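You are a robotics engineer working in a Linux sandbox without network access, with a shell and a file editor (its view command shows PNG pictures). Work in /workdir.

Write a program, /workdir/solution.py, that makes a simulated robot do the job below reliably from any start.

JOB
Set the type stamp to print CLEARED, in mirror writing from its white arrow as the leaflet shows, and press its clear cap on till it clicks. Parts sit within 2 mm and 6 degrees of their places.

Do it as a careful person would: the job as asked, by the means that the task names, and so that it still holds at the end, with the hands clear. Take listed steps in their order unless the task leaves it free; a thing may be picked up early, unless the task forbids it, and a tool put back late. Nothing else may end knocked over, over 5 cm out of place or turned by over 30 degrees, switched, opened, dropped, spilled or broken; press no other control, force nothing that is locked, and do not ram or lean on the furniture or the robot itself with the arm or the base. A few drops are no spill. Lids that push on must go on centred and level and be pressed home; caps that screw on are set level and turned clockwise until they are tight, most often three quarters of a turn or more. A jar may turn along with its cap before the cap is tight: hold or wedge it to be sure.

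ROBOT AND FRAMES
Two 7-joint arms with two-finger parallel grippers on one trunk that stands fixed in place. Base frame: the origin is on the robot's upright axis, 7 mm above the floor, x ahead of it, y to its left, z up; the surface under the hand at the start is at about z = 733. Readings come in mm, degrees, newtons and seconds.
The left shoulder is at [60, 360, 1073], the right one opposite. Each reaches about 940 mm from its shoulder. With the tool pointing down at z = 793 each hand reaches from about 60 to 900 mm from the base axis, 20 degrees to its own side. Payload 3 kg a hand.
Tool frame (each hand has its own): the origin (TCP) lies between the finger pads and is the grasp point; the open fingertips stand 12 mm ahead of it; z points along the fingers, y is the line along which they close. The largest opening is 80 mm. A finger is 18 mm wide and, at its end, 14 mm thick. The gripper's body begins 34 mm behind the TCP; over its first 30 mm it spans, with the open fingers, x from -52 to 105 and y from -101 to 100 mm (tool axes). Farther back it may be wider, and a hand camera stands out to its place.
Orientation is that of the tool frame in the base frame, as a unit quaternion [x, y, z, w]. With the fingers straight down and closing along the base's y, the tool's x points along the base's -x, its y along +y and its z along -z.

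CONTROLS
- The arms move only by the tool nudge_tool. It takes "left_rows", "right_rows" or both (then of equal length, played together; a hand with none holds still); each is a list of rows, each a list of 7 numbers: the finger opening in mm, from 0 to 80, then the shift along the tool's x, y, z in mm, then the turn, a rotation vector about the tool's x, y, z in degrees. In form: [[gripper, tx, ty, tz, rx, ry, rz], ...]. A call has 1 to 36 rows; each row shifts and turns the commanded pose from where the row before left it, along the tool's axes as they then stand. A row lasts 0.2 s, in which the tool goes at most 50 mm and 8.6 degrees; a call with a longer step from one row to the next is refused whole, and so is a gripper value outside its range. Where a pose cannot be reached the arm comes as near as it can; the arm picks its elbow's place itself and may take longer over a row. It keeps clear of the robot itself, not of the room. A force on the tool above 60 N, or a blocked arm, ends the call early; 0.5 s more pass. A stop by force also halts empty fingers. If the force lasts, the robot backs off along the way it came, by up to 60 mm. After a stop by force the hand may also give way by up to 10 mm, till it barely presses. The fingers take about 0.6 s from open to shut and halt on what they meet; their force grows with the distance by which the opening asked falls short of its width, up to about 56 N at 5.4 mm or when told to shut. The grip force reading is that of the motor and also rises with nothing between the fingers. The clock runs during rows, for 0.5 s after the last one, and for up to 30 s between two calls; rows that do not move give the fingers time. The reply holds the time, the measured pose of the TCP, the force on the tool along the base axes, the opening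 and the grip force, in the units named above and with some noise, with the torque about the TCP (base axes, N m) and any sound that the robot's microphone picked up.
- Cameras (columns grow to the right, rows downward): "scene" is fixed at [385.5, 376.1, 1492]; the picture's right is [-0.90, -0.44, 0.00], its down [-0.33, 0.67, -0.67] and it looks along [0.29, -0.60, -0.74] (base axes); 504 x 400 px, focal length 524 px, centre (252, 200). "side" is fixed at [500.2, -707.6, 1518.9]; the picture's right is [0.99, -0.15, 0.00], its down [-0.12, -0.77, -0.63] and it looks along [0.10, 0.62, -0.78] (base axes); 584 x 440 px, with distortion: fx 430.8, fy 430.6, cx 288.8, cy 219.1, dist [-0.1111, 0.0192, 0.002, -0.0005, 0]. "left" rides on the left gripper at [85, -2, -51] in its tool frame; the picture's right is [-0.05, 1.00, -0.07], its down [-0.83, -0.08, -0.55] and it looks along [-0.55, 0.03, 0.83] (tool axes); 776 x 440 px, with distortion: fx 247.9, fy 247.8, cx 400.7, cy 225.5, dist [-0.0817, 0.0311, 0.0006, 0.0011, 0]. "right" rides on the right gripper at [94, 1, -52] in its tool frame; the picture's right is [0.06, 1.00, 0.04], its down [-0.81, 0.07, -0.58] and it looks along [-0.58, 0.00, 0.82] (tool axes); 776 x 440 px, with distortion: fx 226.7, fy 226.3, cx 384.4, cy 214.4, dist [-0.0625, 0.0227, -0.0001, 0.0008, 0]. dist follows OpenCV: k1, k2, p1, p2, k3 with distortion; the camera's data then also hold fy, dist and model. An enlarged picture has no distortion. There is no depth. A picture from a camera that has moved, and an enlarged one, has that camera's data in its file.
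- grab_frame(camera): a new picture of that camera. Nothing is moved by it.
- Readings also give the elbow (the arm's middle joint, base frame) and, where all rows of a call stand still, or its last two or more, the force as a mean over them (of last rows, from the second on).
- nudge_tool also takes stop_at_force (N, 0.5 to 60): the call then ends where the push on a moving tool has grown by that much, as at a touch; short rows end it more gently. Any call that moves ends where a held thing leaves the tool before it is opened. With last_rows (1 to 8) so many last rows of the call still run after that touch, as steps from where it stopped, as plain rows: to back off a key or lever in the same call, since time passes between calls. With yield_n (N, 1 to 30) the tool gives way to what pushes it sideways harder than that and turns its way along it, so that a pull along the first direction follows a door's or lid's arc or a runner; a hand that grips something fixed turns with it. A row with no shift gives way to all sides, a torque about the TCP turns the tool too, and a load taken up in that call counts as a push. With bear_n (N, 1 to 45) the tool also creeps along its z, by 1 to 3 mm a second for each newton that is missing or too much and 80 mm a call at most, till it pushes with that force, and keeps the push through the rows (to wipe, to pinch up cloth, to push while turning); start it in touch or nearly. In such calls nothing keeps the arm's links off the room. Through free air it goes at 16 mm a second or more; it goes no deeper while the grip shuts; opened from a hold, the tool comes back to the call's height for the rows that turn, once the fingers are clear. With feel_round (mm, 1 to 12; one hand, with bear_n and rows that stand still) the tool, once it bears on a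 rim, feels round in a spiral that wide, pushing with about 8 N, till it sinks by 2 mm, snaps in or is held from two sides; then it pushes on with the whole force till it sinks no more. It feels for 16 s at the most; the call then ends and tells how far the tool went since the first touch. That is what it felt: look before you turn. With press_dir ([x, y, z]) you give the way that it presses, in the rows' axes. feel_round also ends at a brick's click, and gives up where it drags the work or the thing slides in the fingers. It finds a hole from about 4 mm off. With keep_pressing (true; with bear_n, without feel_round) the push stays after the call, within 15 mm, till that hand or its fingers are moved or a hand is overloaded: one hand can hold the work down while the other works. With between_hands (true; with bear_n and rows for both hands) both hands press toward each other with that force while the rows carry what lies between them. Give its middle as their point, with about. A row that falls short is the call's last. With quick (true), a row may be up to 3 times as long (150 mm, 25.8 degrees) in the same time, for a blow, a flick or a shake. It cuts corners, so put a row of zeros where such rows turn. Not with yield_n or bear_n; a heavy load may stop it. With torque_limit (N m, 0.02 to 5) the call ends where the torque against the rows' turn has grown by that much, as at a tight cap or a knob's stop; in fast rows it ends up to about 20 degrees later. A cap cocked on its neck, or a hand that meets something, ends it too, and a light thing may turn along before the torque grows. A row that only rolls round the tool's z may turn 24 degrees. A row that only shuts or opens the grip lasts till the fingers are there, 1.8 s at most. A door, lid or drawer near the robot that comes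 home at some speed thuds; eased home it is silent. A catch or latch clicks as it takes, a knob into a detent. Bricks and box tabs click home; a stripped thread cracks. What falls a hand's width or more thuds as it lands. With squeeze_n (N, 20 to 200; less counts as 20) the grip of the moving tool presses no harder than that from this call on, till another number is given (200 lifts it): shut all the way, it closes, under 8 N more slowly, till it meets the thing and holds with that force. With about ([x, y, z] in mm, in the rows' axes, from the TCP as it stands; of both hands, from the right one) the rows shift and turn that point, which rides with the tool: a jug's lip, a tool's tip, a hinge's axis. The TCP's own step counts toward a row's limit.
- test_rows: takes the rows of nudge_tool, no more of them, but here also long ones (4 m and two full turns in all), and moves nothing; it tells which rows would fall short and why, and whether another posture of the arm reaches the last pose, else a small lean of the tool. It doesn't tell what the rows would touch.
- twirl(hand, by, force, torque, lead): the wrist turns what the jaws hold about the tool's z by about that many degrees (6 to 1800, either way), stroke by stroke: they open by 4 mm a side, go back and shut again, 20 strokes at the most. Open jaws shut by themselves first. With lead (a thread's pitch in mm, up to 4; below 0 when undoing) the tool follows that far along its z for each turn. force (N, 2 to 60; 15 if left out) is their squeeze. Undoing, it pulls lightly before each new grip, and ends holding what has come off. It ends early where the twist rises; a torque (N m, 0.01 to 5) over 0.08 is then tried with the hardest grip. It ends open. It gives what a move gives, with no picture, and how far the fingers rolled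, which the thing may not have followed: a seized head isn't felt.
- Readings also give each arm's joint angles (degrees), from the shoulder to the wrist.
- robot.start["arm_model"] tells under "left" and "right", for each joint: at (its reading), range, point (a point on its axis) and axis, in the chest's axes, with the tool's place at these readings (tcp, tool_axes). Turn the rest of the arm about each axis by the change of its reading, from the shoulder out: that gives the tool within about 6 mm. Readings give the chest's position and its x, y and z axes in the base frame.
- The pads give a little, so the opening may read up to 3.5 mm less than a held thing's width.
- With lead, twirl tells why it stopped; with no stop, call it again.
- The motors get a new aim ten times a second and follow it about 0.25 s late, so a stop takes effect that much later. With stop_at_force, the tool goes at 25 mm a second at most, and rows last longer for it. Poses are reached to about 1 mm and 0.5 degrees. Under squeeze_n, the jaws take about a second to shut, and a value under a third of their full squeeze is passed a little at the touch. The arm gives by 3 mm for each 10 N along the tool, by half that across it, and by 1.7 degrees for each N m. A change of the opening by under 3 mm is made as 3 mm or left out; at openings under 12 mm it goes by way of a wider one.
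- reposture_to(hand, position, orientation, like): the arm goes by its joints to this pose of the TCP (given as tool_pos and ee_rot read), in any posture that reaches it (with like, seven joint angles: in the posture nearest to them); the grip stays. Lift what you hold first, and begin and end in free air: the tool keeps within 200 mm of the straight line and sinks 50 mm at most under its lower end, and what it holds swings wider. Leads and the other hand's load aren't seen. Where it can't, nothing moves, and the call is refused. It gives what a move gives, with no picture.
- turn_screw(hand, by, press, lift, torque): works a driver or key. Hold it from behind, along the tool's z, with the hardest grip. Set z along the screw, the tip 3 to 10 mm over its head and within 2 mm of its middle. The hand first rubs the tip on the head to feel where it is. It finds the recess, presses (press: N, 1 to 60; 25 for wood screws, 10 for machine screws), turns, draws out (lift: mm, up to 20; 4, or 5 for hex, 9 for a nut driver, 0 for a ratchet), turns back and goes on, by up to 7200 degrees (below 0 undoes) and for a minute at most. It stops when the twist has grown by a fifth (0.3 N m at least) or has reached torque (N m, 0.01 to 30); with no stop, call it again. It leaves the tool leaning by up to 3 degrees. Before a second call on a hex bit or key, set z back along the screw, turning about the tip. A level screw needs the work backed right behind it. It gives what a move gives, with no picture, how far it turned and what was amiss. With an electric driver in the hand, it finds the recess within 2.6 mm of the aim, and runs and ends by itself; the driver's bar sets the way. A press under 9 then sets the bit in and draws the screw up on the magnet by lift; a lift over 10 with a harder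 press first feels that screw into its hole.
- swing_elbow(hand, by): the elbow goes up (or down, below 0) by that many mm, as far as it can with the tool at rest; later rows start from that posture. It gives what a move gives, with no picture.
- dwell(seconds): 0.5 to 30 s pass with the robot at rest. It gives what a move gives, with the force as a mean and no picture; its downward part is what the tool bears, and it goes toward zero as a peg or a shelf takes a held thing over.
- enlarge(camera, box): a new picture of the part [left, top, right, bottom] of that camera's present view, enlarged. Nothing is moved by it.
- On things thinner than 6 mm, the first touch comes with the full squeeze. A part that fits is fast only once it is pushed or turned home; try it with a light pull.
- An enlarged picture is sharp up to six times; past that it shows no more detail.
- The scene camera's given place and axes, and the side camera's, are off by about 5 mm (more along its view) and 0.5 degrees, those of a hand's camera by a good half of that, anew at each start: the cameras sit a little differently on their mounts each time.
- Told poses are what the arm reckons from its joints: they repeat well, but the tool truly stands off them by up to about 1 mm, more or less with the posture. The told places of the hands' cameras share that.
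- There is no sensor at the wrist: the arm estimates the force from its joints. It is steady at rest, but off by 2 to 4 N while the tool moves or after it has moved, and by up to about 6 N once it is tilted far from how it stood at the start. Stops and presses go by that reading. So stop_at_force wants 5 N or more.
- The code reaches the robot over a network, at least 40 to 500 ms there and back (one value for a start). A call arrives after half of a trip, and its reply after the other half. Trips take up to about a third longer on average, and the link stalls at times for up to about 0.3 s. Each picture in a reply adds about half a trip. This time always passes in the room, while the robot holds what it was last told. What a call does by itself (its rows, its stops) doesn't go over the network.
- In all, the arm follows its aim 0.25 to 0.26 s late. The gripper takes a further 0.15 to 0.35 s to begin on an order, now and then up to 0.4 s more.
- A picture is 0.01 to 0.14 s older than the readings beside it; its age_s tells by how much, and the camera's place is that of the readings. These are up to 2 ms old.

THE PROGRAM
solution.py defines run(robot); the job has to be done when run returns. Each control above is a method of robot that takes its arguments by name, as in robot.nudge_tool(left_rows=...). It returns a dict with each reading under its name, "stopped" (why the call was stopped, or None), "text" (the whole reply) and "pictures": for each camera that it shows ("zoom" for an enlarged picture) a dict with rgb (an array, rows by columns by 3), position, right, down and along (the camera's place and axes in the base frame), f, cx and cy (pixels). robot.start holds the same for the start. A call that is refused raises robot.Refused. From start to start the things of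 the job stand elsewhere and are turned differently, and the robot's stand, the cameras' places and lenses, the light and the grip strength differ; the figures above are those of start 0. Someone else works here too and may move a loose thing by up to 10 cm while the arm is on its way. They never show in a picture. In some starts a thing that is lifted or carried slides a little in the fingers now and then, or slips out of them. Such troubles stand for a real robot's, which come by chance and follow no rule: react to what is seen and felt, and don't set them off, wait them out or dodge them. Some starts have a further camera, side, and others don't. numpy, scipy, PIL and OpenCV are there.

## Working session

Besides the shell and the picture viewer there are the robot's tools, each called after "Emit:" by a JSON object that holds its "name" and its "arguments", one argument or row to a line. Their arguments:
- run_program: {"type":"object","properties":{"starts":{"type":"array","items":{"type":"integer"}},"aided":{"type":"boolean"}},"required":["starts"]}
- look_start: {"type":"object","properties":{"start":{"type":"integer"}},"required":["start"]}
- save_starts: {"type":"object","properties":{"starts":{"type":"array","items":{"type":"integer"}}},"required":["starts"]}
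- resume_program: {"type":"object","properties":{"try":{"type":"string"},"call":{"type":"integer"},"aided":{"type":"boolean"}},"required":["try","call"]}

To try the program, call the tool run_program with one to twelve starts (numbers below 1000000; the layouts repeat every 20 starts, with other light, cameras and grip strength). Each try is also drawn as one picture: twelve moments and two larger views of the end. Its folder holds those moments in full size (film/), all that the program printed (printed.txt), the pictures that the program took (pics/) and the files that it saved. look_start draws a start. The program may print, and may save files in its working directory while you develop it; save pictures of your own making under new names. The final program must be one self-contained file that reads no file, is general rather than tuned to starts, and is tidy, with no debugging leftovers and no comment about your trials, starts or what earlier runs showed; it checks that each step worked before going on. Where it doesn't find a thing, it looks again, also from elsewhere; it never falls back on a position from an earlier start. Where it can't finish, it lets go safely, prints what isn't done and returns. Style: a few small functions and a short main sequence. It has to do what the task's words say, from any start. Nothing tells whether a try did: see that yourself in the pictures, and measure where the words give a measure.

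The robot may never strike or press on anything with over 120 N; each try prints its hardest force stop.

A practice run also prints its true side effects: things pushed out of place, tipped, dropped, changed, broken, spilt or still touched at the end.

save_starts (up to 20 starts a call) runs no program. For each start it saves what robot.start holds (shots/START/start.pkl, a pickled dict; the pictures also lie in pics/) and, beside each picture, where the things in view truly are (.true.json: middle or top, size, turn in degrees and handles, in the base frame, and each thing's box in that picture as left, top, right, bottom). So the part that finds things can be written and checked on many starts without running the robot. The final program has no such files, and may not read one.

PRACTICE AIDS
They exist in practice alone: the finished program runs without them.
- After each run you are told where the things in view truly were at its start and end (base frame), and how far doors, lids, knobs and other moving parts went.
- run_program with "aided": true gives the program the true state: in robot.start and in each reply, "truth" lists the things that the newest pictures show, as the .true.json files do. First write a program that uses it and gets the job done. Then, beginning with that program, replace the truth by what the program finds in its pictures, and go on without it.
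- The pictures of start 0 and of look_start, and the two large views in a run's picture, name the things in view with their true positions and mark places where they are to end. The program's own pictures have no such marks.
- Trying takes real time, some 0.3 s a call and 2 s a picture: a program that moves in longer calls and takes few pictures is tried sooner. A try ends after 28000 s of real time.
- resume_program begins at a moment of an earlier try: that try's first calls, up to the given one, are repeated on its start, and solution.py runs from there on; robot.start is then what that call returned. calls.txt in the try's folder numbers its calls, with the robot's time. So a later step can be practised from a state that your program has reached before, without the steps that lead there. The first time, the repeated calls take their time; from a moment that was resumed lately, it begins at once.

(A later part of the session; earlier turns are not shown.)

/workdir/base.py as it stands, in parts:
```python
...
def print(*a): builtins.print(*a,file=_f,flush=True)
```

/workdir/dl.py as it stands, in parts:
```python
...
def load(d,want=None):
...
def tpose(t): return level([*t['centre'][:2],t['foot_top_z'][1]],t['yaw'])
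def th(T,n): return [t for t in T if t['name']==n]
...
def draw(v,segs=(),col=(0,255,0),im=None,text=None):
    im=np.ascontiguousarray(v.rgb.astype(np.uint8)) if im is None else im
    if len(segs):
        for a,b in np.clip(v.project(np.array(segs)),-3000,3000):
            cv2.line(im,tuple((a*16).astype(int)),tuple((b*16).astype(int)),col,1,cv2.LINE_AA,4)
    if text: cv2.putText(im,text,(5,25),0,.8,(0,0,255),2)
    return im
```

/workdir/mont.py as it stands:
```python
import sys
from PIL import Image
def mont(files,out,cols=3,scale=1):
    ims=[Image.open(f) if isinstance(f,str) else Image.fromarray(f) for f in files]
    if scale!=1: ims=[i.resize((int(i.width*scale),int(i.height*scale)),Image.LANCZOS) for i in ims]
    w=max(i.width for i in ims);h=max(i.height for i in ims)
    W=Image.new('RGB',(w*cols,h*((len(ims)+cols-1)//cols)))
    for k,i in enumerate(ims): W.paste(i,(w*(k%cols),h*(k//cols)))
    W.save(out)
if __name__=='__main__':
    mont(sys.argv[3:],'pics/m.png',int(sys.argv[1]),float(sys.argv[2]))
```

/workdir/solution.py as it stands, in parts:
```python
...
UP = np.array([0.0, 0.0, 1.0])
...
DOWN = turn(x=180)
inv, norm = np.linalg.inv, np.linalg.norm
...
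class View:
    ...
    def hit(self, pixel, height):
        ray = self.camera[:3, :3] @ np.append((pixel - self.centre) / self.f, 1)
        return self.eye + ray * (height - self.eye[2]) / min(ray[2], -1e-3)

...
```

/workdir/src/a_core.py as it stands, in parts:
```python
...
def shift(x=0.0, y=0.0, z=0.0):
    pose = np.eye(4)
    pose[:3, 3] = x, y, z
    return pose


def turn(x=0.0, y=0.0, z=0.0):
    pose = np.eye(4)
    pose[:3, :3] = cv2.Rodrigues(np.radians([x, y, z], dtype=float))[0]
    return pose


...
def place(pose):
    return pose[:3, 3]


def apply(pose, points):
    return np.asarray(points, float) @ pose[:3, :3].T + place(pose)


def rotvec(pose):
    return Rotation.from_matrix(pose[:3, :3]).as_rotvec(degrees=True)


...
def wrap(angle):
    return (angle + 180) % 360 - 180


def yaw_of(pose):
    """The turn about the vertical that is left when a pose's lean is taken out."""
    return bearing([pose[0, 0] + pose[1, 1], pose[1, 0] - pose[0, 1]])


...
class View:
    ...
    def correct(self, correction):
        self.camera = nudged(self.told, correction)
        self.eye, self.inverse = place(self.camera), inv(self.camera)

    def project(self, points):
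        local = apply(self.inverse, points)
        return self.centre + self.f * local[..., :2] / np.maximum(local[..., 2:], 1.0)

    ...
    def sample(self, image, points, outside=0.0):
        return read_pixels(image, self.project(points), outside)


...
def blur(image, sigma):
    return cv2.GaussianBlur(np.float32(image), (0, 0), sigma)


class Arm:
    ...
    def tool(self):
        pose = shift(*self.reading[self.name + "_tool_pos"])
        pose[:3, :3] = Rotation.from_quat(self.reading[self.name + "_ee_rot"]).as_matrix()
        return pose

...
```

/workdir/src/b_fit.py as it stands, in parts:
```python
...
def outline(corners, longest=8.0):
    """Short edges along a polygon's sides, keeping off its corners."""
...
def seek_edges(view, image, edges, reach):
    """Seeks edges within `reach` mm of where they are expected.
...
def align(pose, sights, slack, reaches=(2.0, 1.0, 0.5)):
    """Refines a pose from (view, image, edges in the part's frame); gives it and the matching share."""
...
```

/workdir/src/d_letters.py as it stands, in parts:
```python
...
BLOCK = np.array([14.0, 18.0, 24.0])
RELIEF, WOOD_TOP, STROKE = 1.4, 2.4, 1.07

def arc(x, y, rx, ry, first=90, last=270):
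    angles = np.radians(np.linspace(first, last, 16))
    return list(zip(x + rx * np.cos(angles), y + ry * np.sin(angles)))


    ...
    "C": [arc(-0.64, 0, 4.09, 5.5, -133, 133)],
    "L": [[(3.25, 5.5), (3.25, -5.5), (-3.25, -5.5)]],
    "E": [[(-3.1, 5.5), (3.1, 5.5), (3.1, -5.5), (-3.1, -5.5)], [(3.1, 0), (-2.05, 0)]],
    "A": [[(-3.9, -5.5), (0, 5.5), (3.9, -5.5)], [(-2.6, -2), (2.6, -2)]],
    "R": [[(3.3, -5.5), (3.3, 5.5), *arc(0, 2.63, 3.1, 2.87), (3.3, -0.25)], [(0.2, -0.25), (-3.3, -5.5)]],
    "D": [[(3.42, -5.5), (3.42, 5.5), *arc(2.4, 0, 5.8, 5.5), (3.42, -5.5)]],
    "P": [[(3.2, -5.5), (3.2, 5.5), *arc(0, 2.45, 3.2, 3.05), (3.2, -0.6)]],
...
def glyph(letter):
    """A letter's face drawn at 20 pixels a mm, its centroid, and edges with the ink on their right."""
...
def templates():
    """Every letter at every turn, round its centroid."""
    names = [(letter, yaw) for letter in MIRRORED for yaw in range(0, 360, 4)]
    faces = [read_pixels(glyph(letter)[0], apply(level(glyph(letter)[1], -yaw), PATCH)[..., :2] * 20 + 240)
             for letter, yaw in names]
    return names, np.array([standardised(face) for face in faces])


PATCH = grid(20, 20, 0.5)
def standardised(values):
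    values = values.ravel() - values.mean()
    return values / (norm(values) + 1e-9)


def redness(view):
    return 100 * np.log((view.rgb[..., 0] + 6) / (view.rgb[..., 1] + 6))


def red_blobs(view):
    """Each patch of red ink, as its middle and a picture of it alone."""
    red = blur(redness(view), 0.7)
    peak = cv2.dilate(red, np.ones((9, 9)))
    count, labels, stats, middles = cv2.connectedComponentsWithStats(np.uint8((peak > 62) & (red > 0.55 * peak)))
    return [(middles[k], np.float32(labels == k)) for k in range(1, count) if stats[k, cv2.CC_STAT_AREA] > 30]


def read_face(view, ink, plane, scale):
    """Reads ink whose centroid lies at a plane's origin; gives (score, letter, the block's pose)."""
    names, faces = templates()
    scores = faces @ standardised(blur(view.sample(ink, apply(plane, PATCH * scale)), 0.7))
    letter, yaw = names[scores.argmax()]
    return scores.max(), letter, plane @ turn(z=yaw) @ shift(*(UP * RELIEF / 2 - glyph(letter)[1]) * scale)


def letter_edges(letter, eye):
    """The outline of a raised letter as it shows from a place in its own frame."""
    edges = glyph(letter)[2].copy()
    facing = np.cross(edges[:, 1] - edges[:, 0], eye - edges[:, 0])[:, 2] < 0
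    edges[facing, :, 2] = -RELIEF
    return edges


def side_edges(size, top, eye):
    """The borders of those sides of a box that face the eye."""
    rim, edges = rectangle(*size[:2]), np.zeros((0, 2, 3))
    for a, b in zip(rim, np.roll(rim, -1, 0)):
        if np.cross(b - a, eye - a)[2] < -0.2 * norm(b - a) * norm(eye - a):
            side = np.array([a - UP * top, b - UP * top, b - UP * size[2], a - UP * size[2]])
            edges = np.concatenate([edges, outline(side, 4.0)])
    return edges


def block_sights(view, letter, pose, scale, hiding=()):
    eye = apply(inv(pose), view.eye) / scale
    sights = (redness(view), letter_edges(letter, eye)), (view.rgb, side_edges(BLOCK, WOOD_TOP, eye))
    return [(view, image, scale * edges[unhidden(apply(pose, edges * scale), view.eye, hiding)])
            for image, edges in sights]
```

View /workdir/pics/m.png

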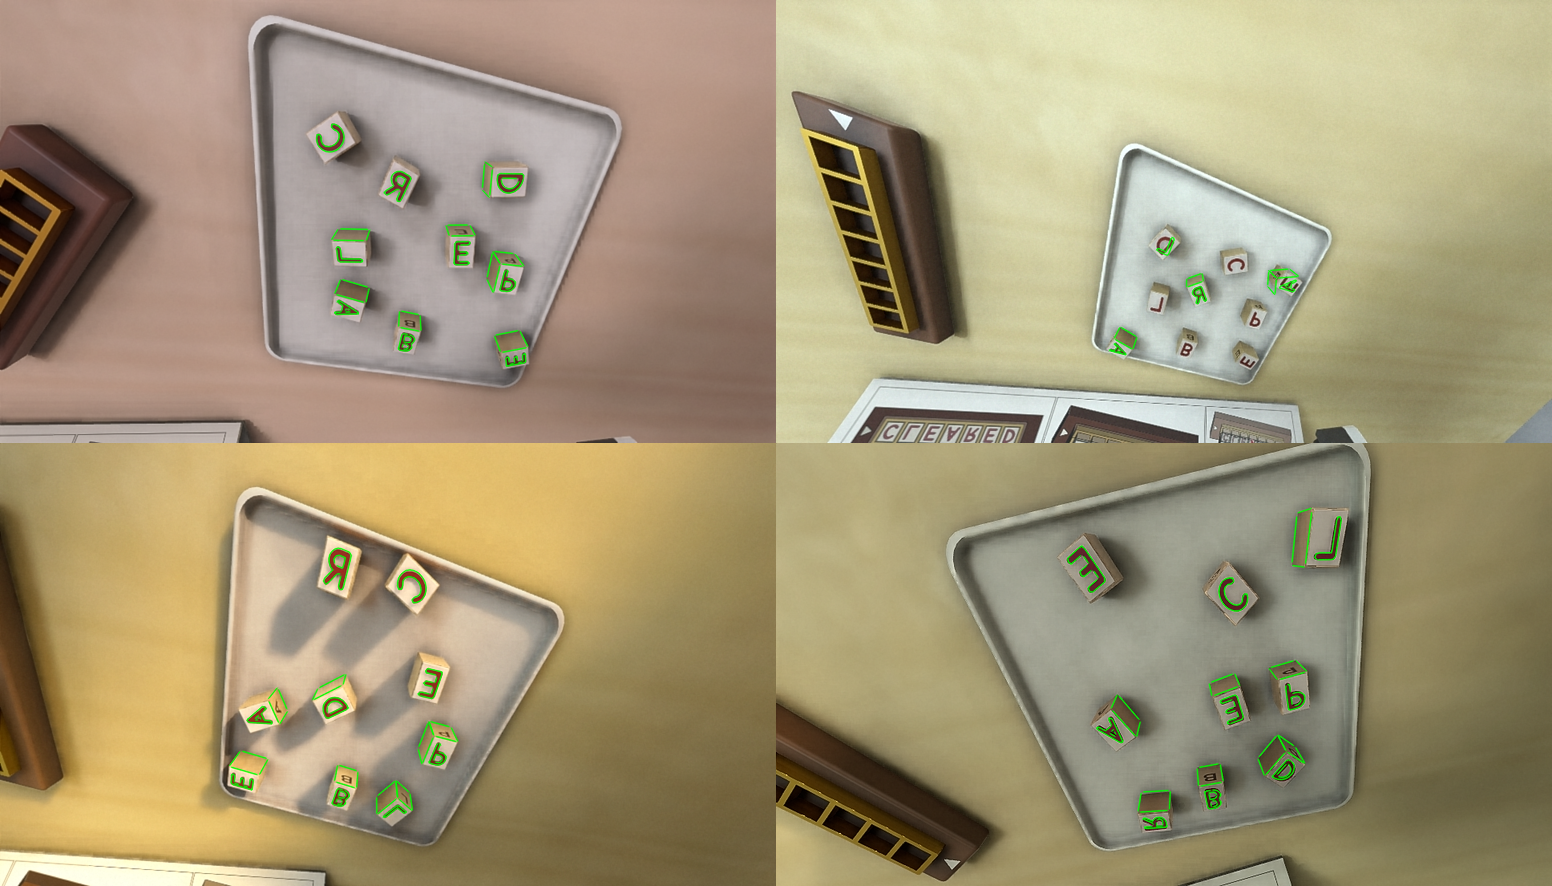

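```bash
cd /workdir && cat > t4.py <<'EOF'
exec(open('/workdir/dl.py').read())
C=pickle.load(open('cal.pkl','rb'));ims=[];R={}
for s in range(12):
    c,P,k=C[s,'left'];top=P[2,3]-29*k+4+24*k
    V=load(f'008_start{s}',lambda t,i:len(t)==2)
    for v in V: v.correct(c)
    D={v.tag:v for v in V}
    for l in 'clard':
        if 'G'+l not in D: continue
        A,B=D['A'+l],D['B'+l];L=l.upper()
        p=tpose(th(B.truth,f'letter {l} block')[0]);p[2,3]=top
        q,sh=align(p,block_sights(A,L,p,k)+block_sights(B,L,p,k),[3,3,3,0,0,5])
        ql,shl=align(q,block_sights(A,L,p,k)[:1]+block_sights(B,L,p,k)[:1],[3,3,3,0,0,5],(1,.5))
        qs,shs=align(q,block_sights(A,L,p,k)[1:]+block_sights(B,L,p,k)[1:],[3,3,3,0,0,5],(1,.5))
        Rt=A.tool[:3,:3].T
        e=block_sights(B,L,qs,k)[1][2]
        ms=[]
        for sel in (abs(e[:,:,2]+WOOD_TOP*k).max(1)<.01,abs(e[:,:,2]+24*k).max(1)<.01,abs(e[:,0,2]-e[:,1,2])>.1):
            E=apply(qs,e[sel]);ms.append(np.median(seek_edges(B,B.rgb,E,1)[0](E)))
        print(s,l,'%.2f %.2f %.2f'%(sh,shl,shs),'dz %.2f %.2f'%(ql[2,3]-top,qs[2,3]-top),'l-s',Rt@(place(ql)-place(qs)),place(inv(qs)@ql)[:2],'%.1f'%wrap(yaw_of(ql)-yaw_of(qs)),np.array(ms))
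        if len(ims)<6 and (s*5+ord(l))%4==0:
            for v in(A,B):
                im=draw(v,np.concatenate([apply(q,e) for _,_,e in block_sights(v,L,q,k)]));x,y=v.project(place(q)-[0,0,10]).astype(int)
                ims.append(np.pad(im,((200,200),(200,200),(0,0)))[y+70:y+330,x+70:x+330])
mont(ims,'pics/m.png',3,2)
EOF
python3 t4.py
```

```text
0 c 0.67 0.61 0.77 dz 0.09 -0.02 l-s [ 0.28 -0.08 -0.11] [-0.28 -0.08] 0.2 [ 0.86 -0.84 -0.03]
0 l 0.88 0.85 1.00 dz 2.24 1.04 l-s [ 1.12  0.16 -1.2 ] [-1.12  0.15] 0.4 [-0.01  0.01  0.04]
0 r 0.75 0.72 0.95 dz -3.06 0.31 l-s [-2.29  0.09  3.38] [2.31 0.08] -0.1 [ 0.36 -0.35  0.05]
1 c 0.76 0.76 0.98 dz 1.20 0.09 l-s [ 0.84 -0.15 -1.11] [0.84 0.16] -0.2 [-0.03 -0.18  0.01]
1 l 0.84 0.80 1.00 dz 0.48 0.15 l-s [ 0.77  0.31 -0.33] [-0.31 -0.77] -0.5 [ 0.01 -0.02  0.  ]
1 a 0.84 0.78 0.97 dz 1.96 0.73 l-s [ 1.03 -0.07 -1.23] [-0.06  1.02] 0.1 [0.01 0.24 0.  ]
1 r 0.81 0.76 0.98 dz 0.59 0.34 l-s [-0.09  0.18 -0.25] [0.09 0.18] 0.9 [-0.01  0.2  -0.02]
1 d 0.82 0.80 0.80 dz 1.48 0.39 l-s [ 1.15 -0.08 -1.09] [-1.14 -0.07] -0.3 [0.   0.4  0.01]
2 c 0.85 0.84 1.00 dz 1.74 1.57 l-s [-0.32  0.11 -0.17] [ 0.11 -0.32] 0.8 [ 0.07  0.07 -0.12]
2 a 0.87 0.81 0.93 dz 1.65 1.18 l-s [ 0.03 -0.07 -0.47] [0.03 0.07] 0.3 [-0.    0.33 -0.09]
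2 d 0.88 0.93 0.93 dz 1.16 0.54 l-s [ 0.45 -0.34 -0.62] [ 0.3  -0.48] -4.4 [-0.13  0.19 -0.  ]
3 c 0.65 0.73 0.70 dz 2.16 2.48 l-s [-0.72  0.2   0.32] [-0.21  0.72] 0.4 [ 0.27  0.29 -0.15]
3 l 0.88 0.82 0.86 dz 1.12 0.45 l-s [ 0.49  0.13 -0.67] [-0.49  0.13] 0.3 [-0.01  0.    0.05]
3 a 0.83 0.73 0.98 dz 1.26 0.45 l-s [ 0.39 -0.21 -0.81] [-0.39 -0.21] -0.6 [-0.03  0.56 -0.04]
3 r 0.70 0.68 1.00 dz -0.78 0.87 l-s [-0.84  0.1   1.65] [-0.84 -0.1 ] 0.6 [ 0.48  0.02 -0.07]
3 d 0.83 0.77 1.00 dz 0.91 0.47 l-s [ 0.08 -0.22 -0.45] [-0.09 -0.22] -3.0 [-0.19  0.   -0.01]
4 l 0.82 0.85 0.95 dz 0.91 0.97 l-s [ 0.59 -0.15  0.06] [-0.15  0.59] 0.9 [0.   0.11 0.  ]
4 a 0.76 0.73 0.91 dz 2.56 1.40 l-s [ 1.04 -0.04 -1.16] [-1.04 -0.04] 0.5 [ 0.72 -0.05 -0.09]
4 r 0.70 0.65 1.00 dz -0.89 1.20 l-s [-1.17  0.09  2.09] [-1.17 -0.08] 0.1 [ 0.01 -0.08 -0.08]
4 d 0.87 0.85 1.00 dz 1.12 0.23 l-s [ 0.46 -0.59 -0.89] [-0.58  0.47] -0.0 [0.   0.05 0.03]
5 c 0.69 0.62 0.78 dz 0.31 -0.05 l-s [ 0.12  0.04 -0.36] [0.04 0.12] -1.5 [-0.04 -0.02  0.39]
5 l 0.85 0.76 0.98 dz 1.43 0.49 l-s [ 0.36  0.03 -0.95] [ 0.36 -0.03] 0.9 [-0.05 -0.    0.07]
5 a 0.73 0.64 1.00 dz 1.89 0.88 l-s [ 0.79 -0.05 -1.  ] [0.79 0.06] 0.1 [-0.03 -0.13  0.03]
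5 r 0.82 0.73 1.00 dz 1.53 0.45 l-s [ 1.02 -0.13 -1.07] [-1.02 -0.13] 0.4 [-0.04  0.    0.06]
5 d 0.72 0.67 0.98 dz 2.12 1.02 l-s [ 1.34  0.12 -1.09] [-1.34  0.12] 0.1 [-0.05 -0.08 -0.01]
6 c 0.62 0.54 0.95 dz -0.91 0.52 l-s [-0.23 -0.23  1.43] [ 0.21 -0.23] -1.6 [0.01 0.37 0.  ]
6 l 0.88 0.82 0.91 dz 0.20 0.70 l-s [ 0.01 -0.01  0.5 ] [-0.01 -0.01] 1.3 [ 0.34 -0.33  0.  ]
6 a 0.73 0.62 0.89 dz 1.69 0.83 l-s [ 0.54  0.06 -0.86] [-0.54  0.06] -0.3 [-0.    0.3   0.06]
6 r 0.63 0.59 0.95 dz -1.00 0.58 l-s [-0.55  0.04  1.58] [0.54 0.04] -0.1 [ 0.34  0.   -0.03]
6 d 0.66 0.58 1.00 dz -0.61 1.63 l-s [-1.46 -0.01  2.24] [-1.45  0.04] -0.3 [ 0.38  0.06 -0.12]
7 c 0.85 0.80 1.00 dz 1.26 0.32 l-s [ 0.34 -0.05 -0.94] [-0.34 -0.05] -1.3 [-0.36  0.03  0.04]
7 l 0.90 0.88 1.00 dz -1.01 0.82 l-s [-0.55 -0.08  1.83] [-0.08 -0.55] 0.9 [ 0.4  -0.44 -0.05]
7 a 0.80 0.74 0.77 dz 2.11 0.72 l-s [ 1.15 -0.24 -1.39] [-1.15 -0.24] 0.7 [-0.01 -0.03 -0.03]
7 r 0.87 0.85 0.97 dz 1.10 0.46 l-s [ 0.14 -0.22 -0.64] [-0.22  0.13] 0.8 [-0.01 -0.    0.01]
7 d 0.77 0.72 0.95 dz -1.93 0.08 l-s [-1.23  0.2   2.01] [-1.23 -0.23] 0.3 [-0.02 -0.38  0.03]
8 c 0.67 0.77 0.77 dz 1.40 -1.43 l-s [ 2.15  0.11 -2.83] [-2.15  0.1 ] 2.4 [-0.02 -0.02  0.17]
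8 l 0.86 0.71 0.98 dz -1.96 -0.32 l-s [-0.56  0.14  1.64] [-0.56 -0.14] -0.1 [-0.01  0.05  0.06]
8 a 0.73 0.68 1.00 dz -1.57 -0.43 l-s [ 0.16 -0.07  1.14] [-0.16 -0.07] 0.2 [0.38 0.21 0.1 ]
8 r 0.79 0.76 0.93 dz -0.53 0.19 l-s [0.72 0.16 0.72] [-0.16 -0.72] -0.4 [ 0.35  0.23 -0.05]
8 d 0.79 0.68 1.00 dz -0.95 0.48 l-s [-1.56 -0.06  1.43] [-1.55  0.06] -0.8 [ 0.18  0.01 -0.  ]
9 c 0.83 0.80 0.84 dz 2.01 1.22 l-s [ 1.27 -0.03 -0.79] [-1.27 -0.03] 0.2 [ 0.21  0.39 -0.03]
9 l 0.85 0.85 0.84 dz -0.55 0.38 l-s [-1.08  0.08  0.93] [-1.08 -0.07] 1.0 [ 0.03  0.48 -0.03]
9 a 0.83 0.82 0.97 dz 1.51 0.50 l-s [ 0.91  0.43 -1.01] [-0.4  -0.93] 2.8 [ 0.13  0.05 -0.05]
9 r 0.79 0.76 1.00 dz -0.95 1.11 l-s [-0.9  -0.03  2.06] [-0.03 -0.91] 1.3 [ 0.22 -0.03 -0.13]
9 d 0.71 0.70 0.95 dz -0.73 1.22 l-s [-1.06  0.05  1.95] [-1.07 -0.03] 0.0 [ 0.34 -0.13 -0.17]
10 c 0.73 0.62 0.93 dz -0.71 0.54 l-s [-0.08  0.01  1.25] [0.08 0.01] 1.0 [ 0.32 -0.29  0.  ]
10 l 0.70 0.71 0.98 dz -0.86 0.38 l-s [0.29 0.   1.23] [-0.28  0.01] 1.1 [ 0.05  0.17 -0.03]
10 a 0.60 0.54 0.82 dz -0.80 1.62 l-s [-1.31  0.33  2.42] [1.32 0.33] 0.1 [ 0.34 -0.54 -0.16]
10 r 0.73 0.64 1.00 dz -1.12 0.49 l-s [-0.19  0.04  1.61] [-0.19 -0.04] 0.5 [0.05 0.   0.07]
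10 d 0.64 0.60 0.98 dz -0.75 0.23 l-s [-0.08  0.05  0.98] [-0.07 -0.05] 0.5 [0.36 0.11 0.01]
11 c 0.72 0.61 0.82 dz -2.79 -0.67 l-s [-1.62  0.33  2.12] [-0.34  1.62] 0.2 [ 0.01  0.38 -0.01]
11 l 0.80 0.80 0.91 dz 1.05 0.31 l-s [ 0.04 -0.02 -0.74] [0.04 0.02] 0.8 [-0.02  0.32 -0.02]
11 a 0.77 0.62 0.95 dz -0.48 -0.17 l-s [ 0.16 -0.15  0.32] [-0.15  0.16] -0.0 [0.01 0.04 0.23]
11 r 0.84 0.79 0.95 dz 0.97 -0.13 l-s [ 0.92 -0.08 -1.1 ] [-0.92 -0.07] 0.2 [-0.01  0.42  0.08]
11 d 0.73 0.67 0.86 dz -0.72 0.85 l-s [-0.64  0.11  1.57] [-0.64 -0.11] 0.1 [ 0.42 -0.01 -0.19]
```

View /workdir/pics/m.png

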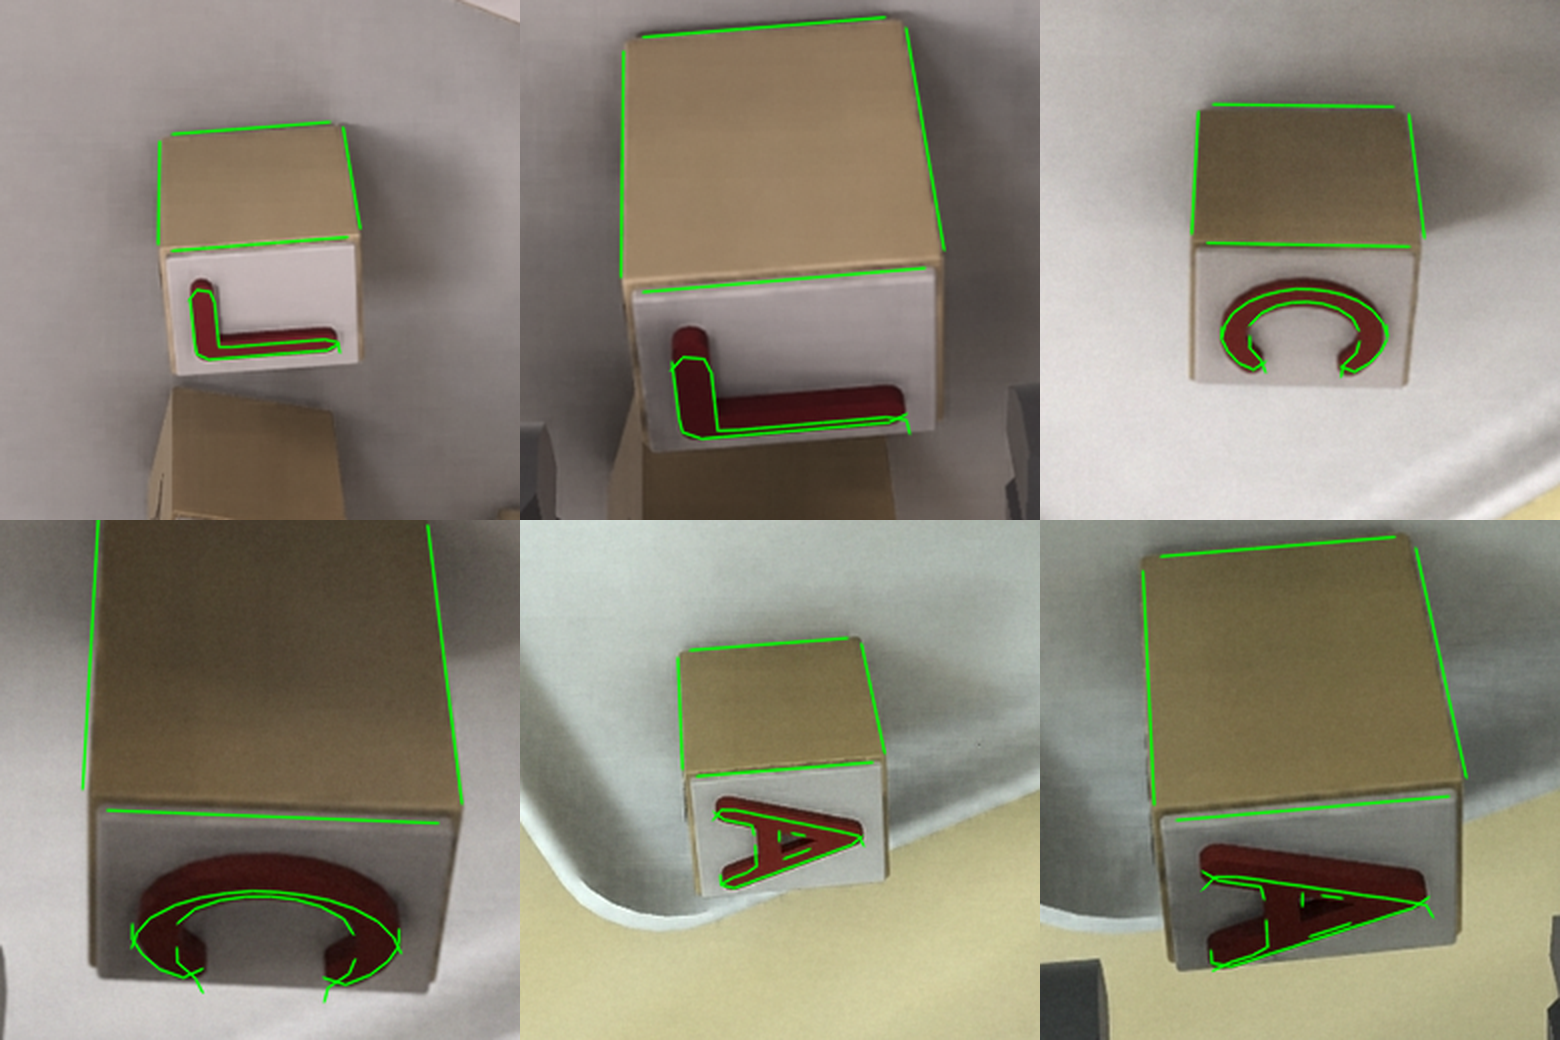

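```bash
cd /workdir && python3 - <<'EOF'
s=open('src/d_letters.py').read()
s=s.replace("eye - edges[:, 0])[:, 2] < 0","eye - edges[:, 0])[:, 2] > 0")
s=s.replace('''            edges = np.concatenate([edges, outline(side, 4.0)])
    return edges
''','''            edges = np.concatenate([edges, outline(side, 3.0)])
    return edges[edges[:, :, 2].max(1) < -top - 0.1]
''')
open('src/d_letters.py','w').write(s)
EOF
cat > t4.py <<'EOF'
exec(open('/workdir/dl.py').read())
C=pickle.load(open('cal.pkl','rb'));ims=[];R={};ST=[]
for s in range(12):
    c,P,k=C[s,'left'];top=P[2,3]-29*k+4+24*k
    V=load(f'008_start{s}',lambda t,i:len(t)==2)
    for v in V: v.correct(c)
    D={v.tag:v for v in V}
    for l in 'clard':
        if 'G'+l not in D: continue
        A,B=D['A'+l],D['B'+l];L=l.upper()
        p=tpose(th(B.truth,f'letter {l} block')[0]);p[2,3]=top
        q,sh=align(p,block_sights(A,L,p,k)+block_sights(B,L,p,k),[3,3,3,0,0,5])
        ql,shl=align(q,block_sights(A,L,p,k)[:1]+block_sights(B,L,p,k)[:1],[3,3,0,0,0,5],(1,.5))
        qs,shs=align(q,block_sights(A,L,p,k)[1:]+block_sights(B,L,p,k)[1:],[3,3,0,0,0,5],(1,.5))
        Rt=A.tool[:3,:3].T;ms=[]
        for v in (A,B):
            (_,red,le),(_,_,e)=block_sights(v,L,qs,k)
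            for sel in (abs(e[:,:,2]+24*k).max(1)<.01,abs(e[:,0,2]-e[:,1,2])>.1):
                E=apply(qs,e[sel]);ms.append(np.median(seek_edges(v,v.rgb,E,1)[0](E)))
            d=(le[:,1]-le[:,0])@qs[:3,:3].T@v.tool[:3,:3];d/=norm(d,axis=1)[:,None]
            for sel in (abs(d[:,0])>.9,(abs(d[:,1])>.9)&(le[:,0,2]<0),(abs(d[:,1])>.9)&(le[:,0,2]==0)):
                E=apply(ql,le[sel]);ms.append(np.median(seek_edges(v,red,E,.7)[0](E)) if sel.any() else np.nan)
        ST.append([sh,shl,shs,q[2,3]-top,*(Rt@(place(ql)-place(qs)))[:2],wrap(yaw_of(q)-yaw_of(p)),*ms])
        R.setdefault(l,[]).append([*place(inv(qs)@ql)[:2],wrap(yaw_of(ql)-yaw_of(qs)),shl])
        if len(R[l])==2:
            for v in(A,B):
                im=draw(v,np.concatenate([apply(q,e) for _,_,e in block_sights(v,L,q,k)]));x,y=v.project(place(q)-[0,0,8]).astype(int)
                ims.append(np.pad(im,((200,200),(200,200),(0,0)))[y+70:y+330,x+100:x+300])
print('sh shl shs dz dx dy dyaw | A: bottom vert side near far | B ...');print(np.nanmean(ST,0),np.nanstd(ST,0),sep='\n')
for l in R: print(l,np.mean(R[l],0),np.std(R[l],0))
mont(ims[::2]+ims[1::2],'pics/m.png',5,1.5)
EOF
python3 t4.py
```

```text
sh shl shs dz dx dy dyaw | A: bottom vert side near far | B ...
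[ 0.83  0.77  0.95 -0.3   0.04  0.02  0.06  0.09  0.02 -0.15 -0.11 -0.36 -0.1   0.04 -0.09 -0.29 -0.09]
[0.09 0.12 0.09 0.48 0.23 0.17 0.86 0.19 0.07 0.09 0.17 0.19 0.15 0.08 0.09 0.14 0.12]
c [0.01 0.08 1.57 0.75] [0.19 0.18 2.36 0.13]
l [-0.06 -0.03  0.64  0.81] [0.18 0.1  0.98 0.11]
r [-0.15 -0.    0.22  0.76] [0.17 0.09 0.47 0.11]
a [-0.03  0.01  0.34  0.75] [0.22 0.08 0.78 0.09]
d [-0.29 -0.08 -0.84  0.78] [0.25 0.15 1.24 0.15]
```

View /workdir/pics/m.png

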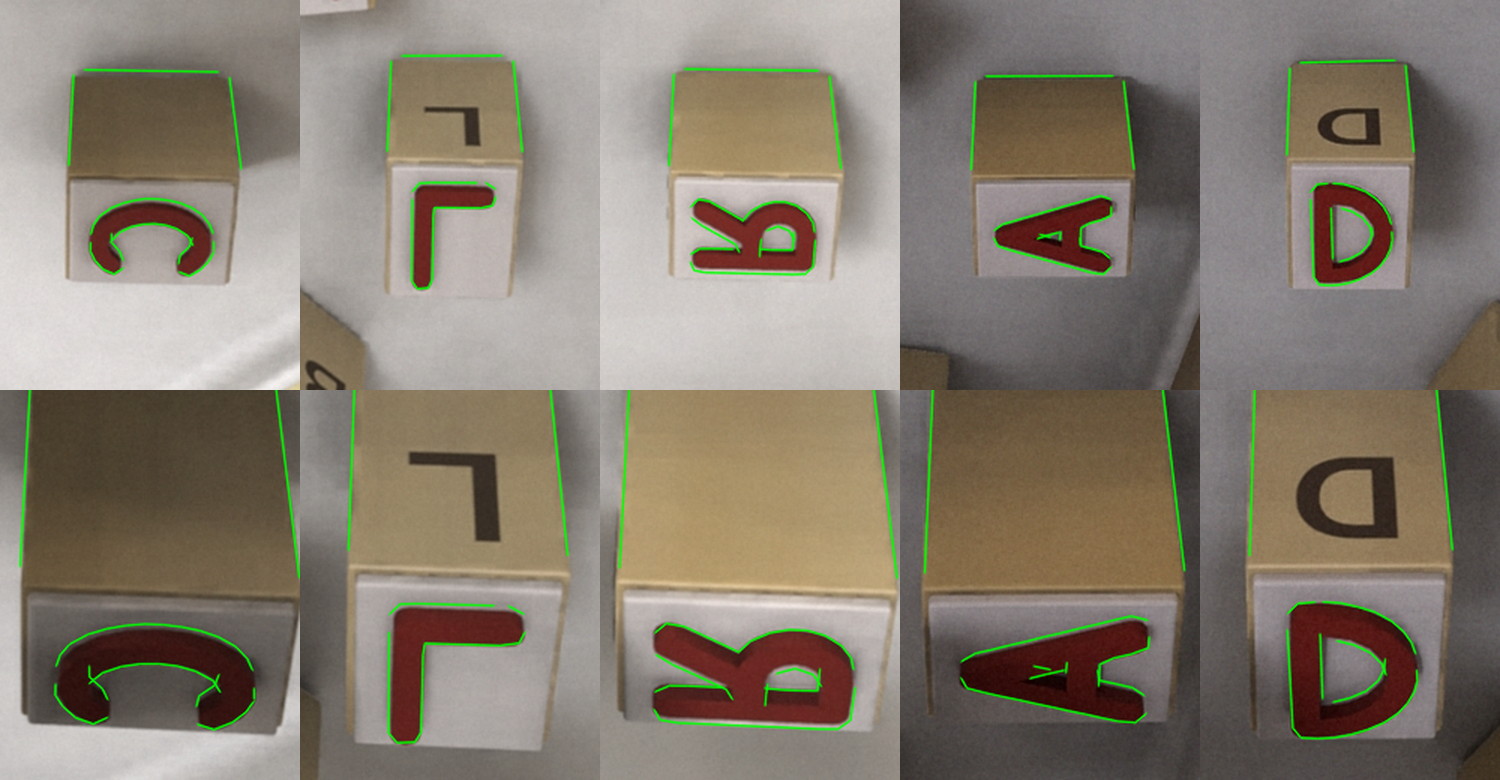

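```bash
cd /workdir && sed -i 's/RELIEF, WOOD_TOP, STROKE = 1.4, 2.4, 1.07/RELIEF, WOOD_TOP, STROKE = 1.25, 2.4, 0.97/' src/d_letters.py && cat > t5.py <<'EOF'
exec(open('/workdir/dl.py').read())
C=pickle.load(open('cal.pkl','rb'));R={}
for s in range(12):
    c,P,k=C[s,'left'];top=P[2,3]-29*k+4+24*k
    V=load(f'008_start{s}',lambda t,i:len(t)==2)
    for v in V: v.correct(c)
    D={v.tag:v for v in V}
    for l in 'clard':
        if 'G'+l not in D: continue
        A,B=D['A'+l],D['B'+l];L=l.upper()
        p=tpose(th(B.truth,f'letter {l} block')[0]);p[2,3]=top
        q,sh=align(p,block_sights(A,L,p,k)+block_sights(B,L,p,k),[3,3,3,0,0,.3])
        for v in (A,B):
            _,red,le=block_sights(v,L,q,k)[0];out=[]
            for e in le:
                E=apply(q,e[None]);m=seek_edges(v,red,E,.7)[0];r=m(E)
                n=np.cross(e[1]-e[0],UP);n/=norm(n)
                out.append(np.nan if not len(r) else -r[0]/(m(apply(q,e[None]+n))[0]-r[0])/k)
            R.setdefault(L,[]).append(out)
ims=[]
for L in R:
    e=glyph(L)[2];d=np.nanmedian(R[L],0);im=np.ascontiguousarray(np.uint8(255-np.dstack([glyph(L)[0]>.5]*3)*80)[80:400,110:370])
    for (a,b),x in zip(e,d):
        if np.isnan(x): continue
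        n=np.cross(b-a,UP);n/=norm(n);m=(a+b)/2
        P=[tuple(np.int32(u[:2]*20+[130,160])) for u in (m,m+n*x*5)];cv2.line(im,*P,(255,0,0),2);cv2.circle(im,P[0],2,(0,0,255),-1)
    ims.append(im[::-1]);print(L,np.nanmean(d),np.nanstd(d))
mont(ims,'pics/m.png',5,1.2)
EOF
python3 t4.py; python3 t5.py
```

```text
sh shl shs dz dx dy dyaw | A: bottom vert side near far | B ...
[ 0.95  0.97  0.95 -0.01  0.12  0.03  0.16  0.06 -0.   -0.03 -0.06 -0.17 -0.13  0.02  0.   -0.08 -0.05]
[0.06 0.04 0.08 0.48 0.27 0.19 0.86 0.15 0.08 0.1  0.07 0.11 0.19 0.08 0.1  0.06 0.05]
c [-0.06  0.08  0.91  0.95] [0.27 0.21 1.28 0.07]
l [-0.07 -0.03  0.65  0.99] [0.2  0.1  1.24 0.03]
r [-0.09  0.01  0.7   0.97] [0.3  0.15 1.18 0.03]
a [-0.14 -0.02  0.75  0.96] [0.25 0.15 1.16 0.03]
d [-0.24 -0.05 -1.    0.99] [0.32 0.23 1.66 0.02]
C 0.05444932374628582 0.05484455498448579
L 0.06744187955434529 0.048377299569374164
R 0.07845610653111262 0.08417489620806524
A 0.06219035283949392 0.09542993208265853
D 0.07250602222221508 0.0454994768812598
```

View /workdir/pics/m.png

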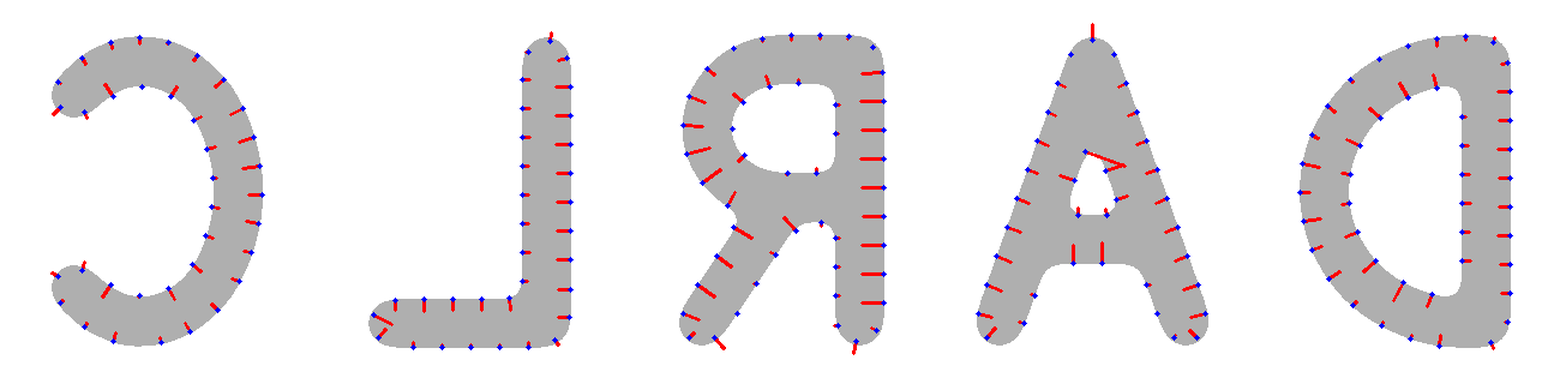

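```bash
cd /workdir && python3 - <<'EOF'
s=open('src/d_letters.py').read()
s=s.replace("1.25, 2.4, 0.97","1.2, 2.4, 0.93")
s=s.replace("[[(3.25, 5.5), (3.25, -5.5), (-3.25, -5.5)]]","[[(3.2, 5.5), (3.2, -5.5), (-3.2, -5.5)]]")
s=s.replace("[[(3.3, -5.5), (3.3, 5.5), *arc(0, 2.63, 3.1, 2.87), (3.3, -0.25)], [(0.2, -0.25), (-3.3, -5.5)]]","[[(3.2, -5.5), (3.2, 5.5), *arc(0, 2.63, 3.0, 2.87), (3.2, -0.25)], [(0.2, -0.25), (-3.2, -5.5)]]")
s=s.replace("3.42","3.35").replace("arc(2.4, 0, 5.8, 5.5)","arc(2.3, 0, 5.7, 5.5)")
i=s.index('def red_blobs');j=s.index('def letter_edges')
s=s[:i]+'''def red_blobs(view):
    """Patches of red ink, cut out at several strengths, as their middle and their pixels' label."""
    red = blur(redness(view), 0.7)
    for strength in (14, 22, 32, 44, 58, 75):
        count, labels, stats, middles = cv2.connectedComponentsWithStats(np.uint8(red > strength))
        for k in range(1, count):
            if stats[k, cv2.CC_STAT_AREA] > 30:
                yield middles[k], stats[k, 2:4].max(), labels, k


def read_face(view, ink, plane, scale):
    """Reads ink whose centroid lies at a plane's origin; gives (score, letter, the block's pose)."""
    names, faces = templates()
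    patch = apply(plane, PATCH * scale)
    inked = view.sample(ink, patch)
    scores = faces @ standardised(blur(inked, 0.7))
    letter, yaw = names[scores.argmax()]
    blue, beside = view.sample(view.rgb, patch)[..., 2], (inked < 0.1) * blur(inked, 2)
    on_plate = (blue * beside).sum() * inked.sum() > 1.3 * (blue * inked).sum() * beside.sum()
    return scores.max() * on_plate, letter, plane @ turn(z=yaw) @ shift(*(UP * RELIEF / 2 - glyph(letter)[1]) * scale)


def read_letters(view, height, scale):
    """The upright blocks in a picture, taken to have their tops at a height, as (letter, pose)."""
    readings, blocks = [], []
    for middle, extent, labels, label in red_blobs(view):
        point = view.hit(middle, height - RELIEF / 2)
        if 6 < extent * apply(view.inverse, point)[2] / view.f < 26:
            readings.append(read_face(view, np.float32(labels == label), shift(*point), scale))
    for score, letter, pose in sorted(readings, key=lambda reading: -reading[0]):
        if score > 0.85 and all(norm(place(pose) - place(other)) > 11 for _, other in blocks):
            blocks.append((letter, pose))
    return blocks


'''+s[j:]
open('src/d_letters.py','w').write(s)
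EOF
cat > t3.py <<'EOF'
exec(open('/workdir/dl.py').read())
import time
C=pickle.load(open('cal.pkl','rb'));ims=[]
def fingers(tool,op):
    return [(tool@DOWN@shift(0,sd*(op/2+7),34),(19,17,46)) for sd in(-1,1)]
E=[]
for s in range(12):
    c,P,k=C[s,'left'];top=P[2,3]-29*k+4+24*k
    V=load(f'008_start{s}',lambda t,i:t=='tray' or len(t)==2);line=''
    for v in V:
        v.correct(c)
        if v.tag[0] in 'GH': continue
        t0=time.time();F=read_letters(v,top,k);t0=time.time()-t0;good='';bad=''
        for l,p in F:
            T=[t for t in v.truth if t['name']==f'letter {l.lower()} block' and norm(place(tpose(t))-place(p))<12 and abs(wrap(yaw_of(p)-t['yaw']))<12]
            if T: good+=l
            else: bad+=l+str(place(p).round()[:2])
        if v.tag=='tray': line+=f' tray {len(good)} {t0:.2f}s'
        elif v.tag[1].upper() not in good: line+=' miss '+v.tag
        if bad: line+=f' bad {v.tag} {bad}'
    print(s,line)
    D={v.tag:v for v in V}
    for l in 'clard':
        if 'G'+l not in D: continue
        A,B,G,H=[D[x+l] for x in 'ABGH'];L=l.upper()
        p=tpose(th(B.truth,f'letter {l} block')[0]);p[2,3]=top
        q,sh=align(p,block_sights(A,L,p,k)+block_sights(B,L,p,k),[3,3,3,0,0,5])
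        rel=inv(G.tool@DOWN)@q;qt=turn(z=90*round(yaw_of(rel)/90));held=shift(rel[0,3],0,rel[2,3]);o=[]
        for v in (G,H):
            p=v.tool@DOWN@held
            r,sh=align(p,[(a,b,apply(qt,e)) for a,b,e in block_sights(v,L,p@qt,k,fingers(v.tool,v.opening))],[2,.5,2,.5,3,1],(3,1.5,.7,.4))
            o.append([*place(inv(p)@r),*rotvec(inv(p)@r),sh,apply(inv(p)@r,[0,0,-24*k])[0]])
        o=np.array(o);E.append([o[0],o[1]-o[0]])
        if abs(o[1]-o[0])[:3].max()>.6 or abs(o[0][:3]).max()>1.3 or o[:,6].min()<.8: print('   ',l,o[0],o[1])
E=np.array(E);print(np.median(E,0),1.5*np.median(abs(E-np.median(E,0)),0),sep='\n')
EOF
python3 t3.py
```

```text
0  tray 9 0.10s miss Bd
    c [-1.85 -0.26 -1.09  0.15  1.8  -0.11  1.   -2.57] [-2.03 -0.5  -1.73 -0.14  1.92 -0.16  1.   -2.8 ]
    l [-1.41 -0.03 -0.77  0.04  2.09 -0.29  0.93 -2.25] [ 0.28 -0.29 -2.51 -0.1   4.86  0.    0.96 -1.66]
    r [-1.97 -0.16 -1.39 -0.01  1.53  0.27  0.98 -2.58] [-2.02 -0.18 -1.13 -0.22  1.45  0.26  0.95 -2.6 ]
1  tray 9 0.02s
    l [-0.02  0.14  0.34  0.38  0.45  0.14  1.   -0.2 ] [ 0.74  0.02  0.82  0.32  2.28  0.05  0.95 -0.18]
    a [-0.13  0.12 -0.19 -0.09  0.57  0.32  0.96 -0.36] [-0.77  0.27 -0.56 -0.26  1.27  0.07  0.98 -1.28]
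    r [-0.26 -0.02  0.37  0.08  0.34  0.28  1.   -0.39] [-1.35  0.04 -0.12 -0.1   0.76  0.47  0.98 -1.66]
    d [-1.93  0.3  -1.06 -0.21  1.58  0.23  0.98 -2.57] [-2.15  0.06 -1.26  0.36  1.19  0.08  0.91 -2.64]
2  tray 9 0.05s miss Br
3  tray 9 0.03s
    c [-1.59 -0.16 -1.12  0.06  0.78 -0.09  1.   -1.9 ] [-1.16 -0.55 -0.96  0.19  0.75  0.11  1.   -1.47]
    l [-1.49 -0.13 -0.65  0.25  1.73 -0.09  0.96 -2.19] [-1.16 -0.23 -0.38  0.14  1.99  0.08  0.93 -1.96]
    a [ 0.31 -0.08 -0.04 -0.23 -0.36 -0.13  0.98  0.45] [-1.1  -0.17 -0.63 -0.11  0.65 -0.06  0.96 -1.37]
    d [-1.44 -0.59 -0.8  -0.36  1.55  0.18  0.95 -2.07] [-1.72 -0.32 -0.98 -0.37  1.57  0.21  0.97 -2.35]
4  tray 9 0.04s
    l [ 0.09  0.14  0.39 -0.28  0.48 -0.21  0.98 -0.12] [ 1.05  0.11 -0.88 -0.38  0.12  0.    0.98  0.99]
    a [-1.93  0.08 -1.21 -0.22  0.6   0.18  0.94 -2.19] [-2.24 -0.19 -1.27 -0.09  0.63  0.01  0.89 -2.51]
5  tray 9 0.03s
    c [-1.04 -0.14 -0.18 -0.31  0.97 -0.42  0.96 -1.46] [-1.33 -0.1   0.45 -0.18  0.96 -0.21  0.98 -1.74]
    a [-2.14 -0.24 -1.28  0.1   1.31  0.02  0.92 -2.7 ] [-2.05 -0.05 -1.55  0.05  1.25 -0.02  0.94 -2.58]
    r [-1.65 -0.15 -1.06 -0.38  1.56  0.56  0.97 -2.31] [-1.84 -0.32 -1.18 -0.19  1.59  0.34  0.93 -2.52]
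    d [-2.52 -0.22 -1.85 -0.21  1.72  0.22  0.92 -3.26] [-3.   -0.1  -1.85 -0.17  1.89  0.26  0.92 -3.81]
6  tray 9 0.03s bad Al P[649. 107.]
    c [-0.07  0.09  0.22 -0.13 -0.87 -0.07  0.92  0.31] [-1.66  0.31 -0.6  -0.18  1.11 -0.03  1.   -2.15]
    l [-2.54  0.38 -1.48  0.37  1.03  0.37  0.89 -3.  ] [-2.26  0.24 -1.37  0.16  1.32  0.36  0.98 -2.84]
    a [-0.59  0.67 -0.18  0.03  0.03 -0.04  0.96 -0.61] [-1.91  0.49 -0.65 -0.21  0.82  0.13  0.92 -2.27]
    r [-0.17  0.1   0.34 -0.36 -0.04 -0.12  0.98 -0.15] [-2.1   0.04 -0.88 -0.27  1.2   0.25  0.97 -2.63]
7  tray 9 0.04s bad Br E[683. 193.]
    c [-0.51  0.2   0.01  0.06  1.79 -0.06  1.   -1.26] [-0.76 -0.44  0.42 -0.05  1.78 -0.03  1.   -1.51]
    r [ 0.48 -0.02  0.75 -0.57  1.09 -0.79  0.99  0.02] [-0.82  0.1   0.7  -0.56  1.96 -1.1   1.   -1.65]
8  tray 9 0.03s
    l [ 0.49 -0.24  1.01 -0.08  0.76 -0.15  1.    0.16] [ 1.1   0.15  1.27 -0.04  2.47 -0.14  1.    0.04]
    a [-0.24 -0.14  0.03 -0.18 -0.26 -0.08  0.92 -0.13] [-0.76  0.14 -1.1   0.16  0.98 -0.15  0.94 -1.18]
    d [-0.04 -0.18  0.29  0.33 -0.01  0.11  0.97 -0.04] [-0.59  0.03 -0.42 -0.12  0.75 -0.15  1.   -0.91]
9  tray 9 0.03s
    c [-0.92 -0.09 -0.65  0.17  1.04  0.38  0.9  -1.36] [-1.9   0.04 -0.58  0.1   1.73  0.49  0.98 -2.64]
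    a [-1.57 -0.22 -0.89 -0.09  1.45  0.54  1.   -2.19] [-1.58 -0.15 -0.27 -0.    1.77  0.46  1.   -2.34]
    r [-1.66  0.17 -0.91 -0.43  1.17 -0.13  0.97 -2.15] [-1.51  0.32 -0.53 -0.04  1.11  0.09  0.98 -1.98]
    d [-1.34 -0.05 -0.88 -0.06  0.59  0.55  1.   -1.59] [-1.59  0.09 -0.96  0.08  0.72  0.78  1.   -1.9 ]
10  tray 9 0.03s
    l [-1.43  0.08 -0.63  0.1   1.79 -0.08  0.98 -2.14] [-1.19 -0.02 -0.65  0.09  1.81 -0.12  0.95 -1.91]
    a [-1.58 -0.19 -0.94 -0.18  0.84  0.06  0.94 -1.91] [-1.57  0.06 -1.1   0.15  0.81  0.05  0.86 -1.89]
11  tray 9 0.04s bad Ba P[642. 147.]
    c [-0.85  0.35 -0.53  0.09  0.48 -0.15  0.88 -1.06] [-1.86  0.1  -0.95  0.16  0.87  0.05  0.98 -2.24]
    l [ 0.18  0.15  0.36  0.12  0.58  0.34  1.   -0.07] [ 0.5  -0.1   1.31 -0.02  2.36  0.44  0.96 -0.51]
    a [ 0.71  0.03  0.99  0.24  0.58 -0.15  0.94  0.46] [-0.74 -0.05  0.22 -0.11  1.37 -0.23  1.   -1.33]
    r [ 0.61 -0.11  0.79 -0.07 -0.51 -0.09  0.97  0.83] [-1.22  0.07 -0.1  -0.26  1.12  0.24  1.   -1.7 ]
[[-0.91 -0.03 -0.39 -0.07  0.94  0.05  0.98 -1.36]
 [-0.13 -0.01 -0.1  -0.05  0.1   0.04  0.   -0.15]]
[[1.01 0.2  0.76 0.23 0.74 0.27 0.03 1.26]
 [0.48 0.26 0.39 0.2  0.26 0.17 0.03 0.4 ]]
```

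```bash
cd /workdir && python3 - <<'EOF'
s=open('t3.py').read()
s=s.replace("            o.append([*place","""            if (s,l) in ((5,'d'),(6,'r'),(0,'c')):
                im=draw(v,np.concatenate([apply(r@qt,e) for _,_,e in block_sights(v,L,p@qt,k,fingers(v.tool,v.opening))]));x,y=v.project(place(r)-[0,0,9]).astype(int)
                ims.append(np.pad(im,((200,200),(200,200),(0,0)))[y+30:y+370,x+60:x+340])
            o.append([*place""")
s+="\nmont(ims[::2]+ims[1::2],'pics/m.png',3,1.7)\n"
open('t3.py','w').write(s)
EOF
python3 t3.py >/dev/null
```

```text
(no output)
```

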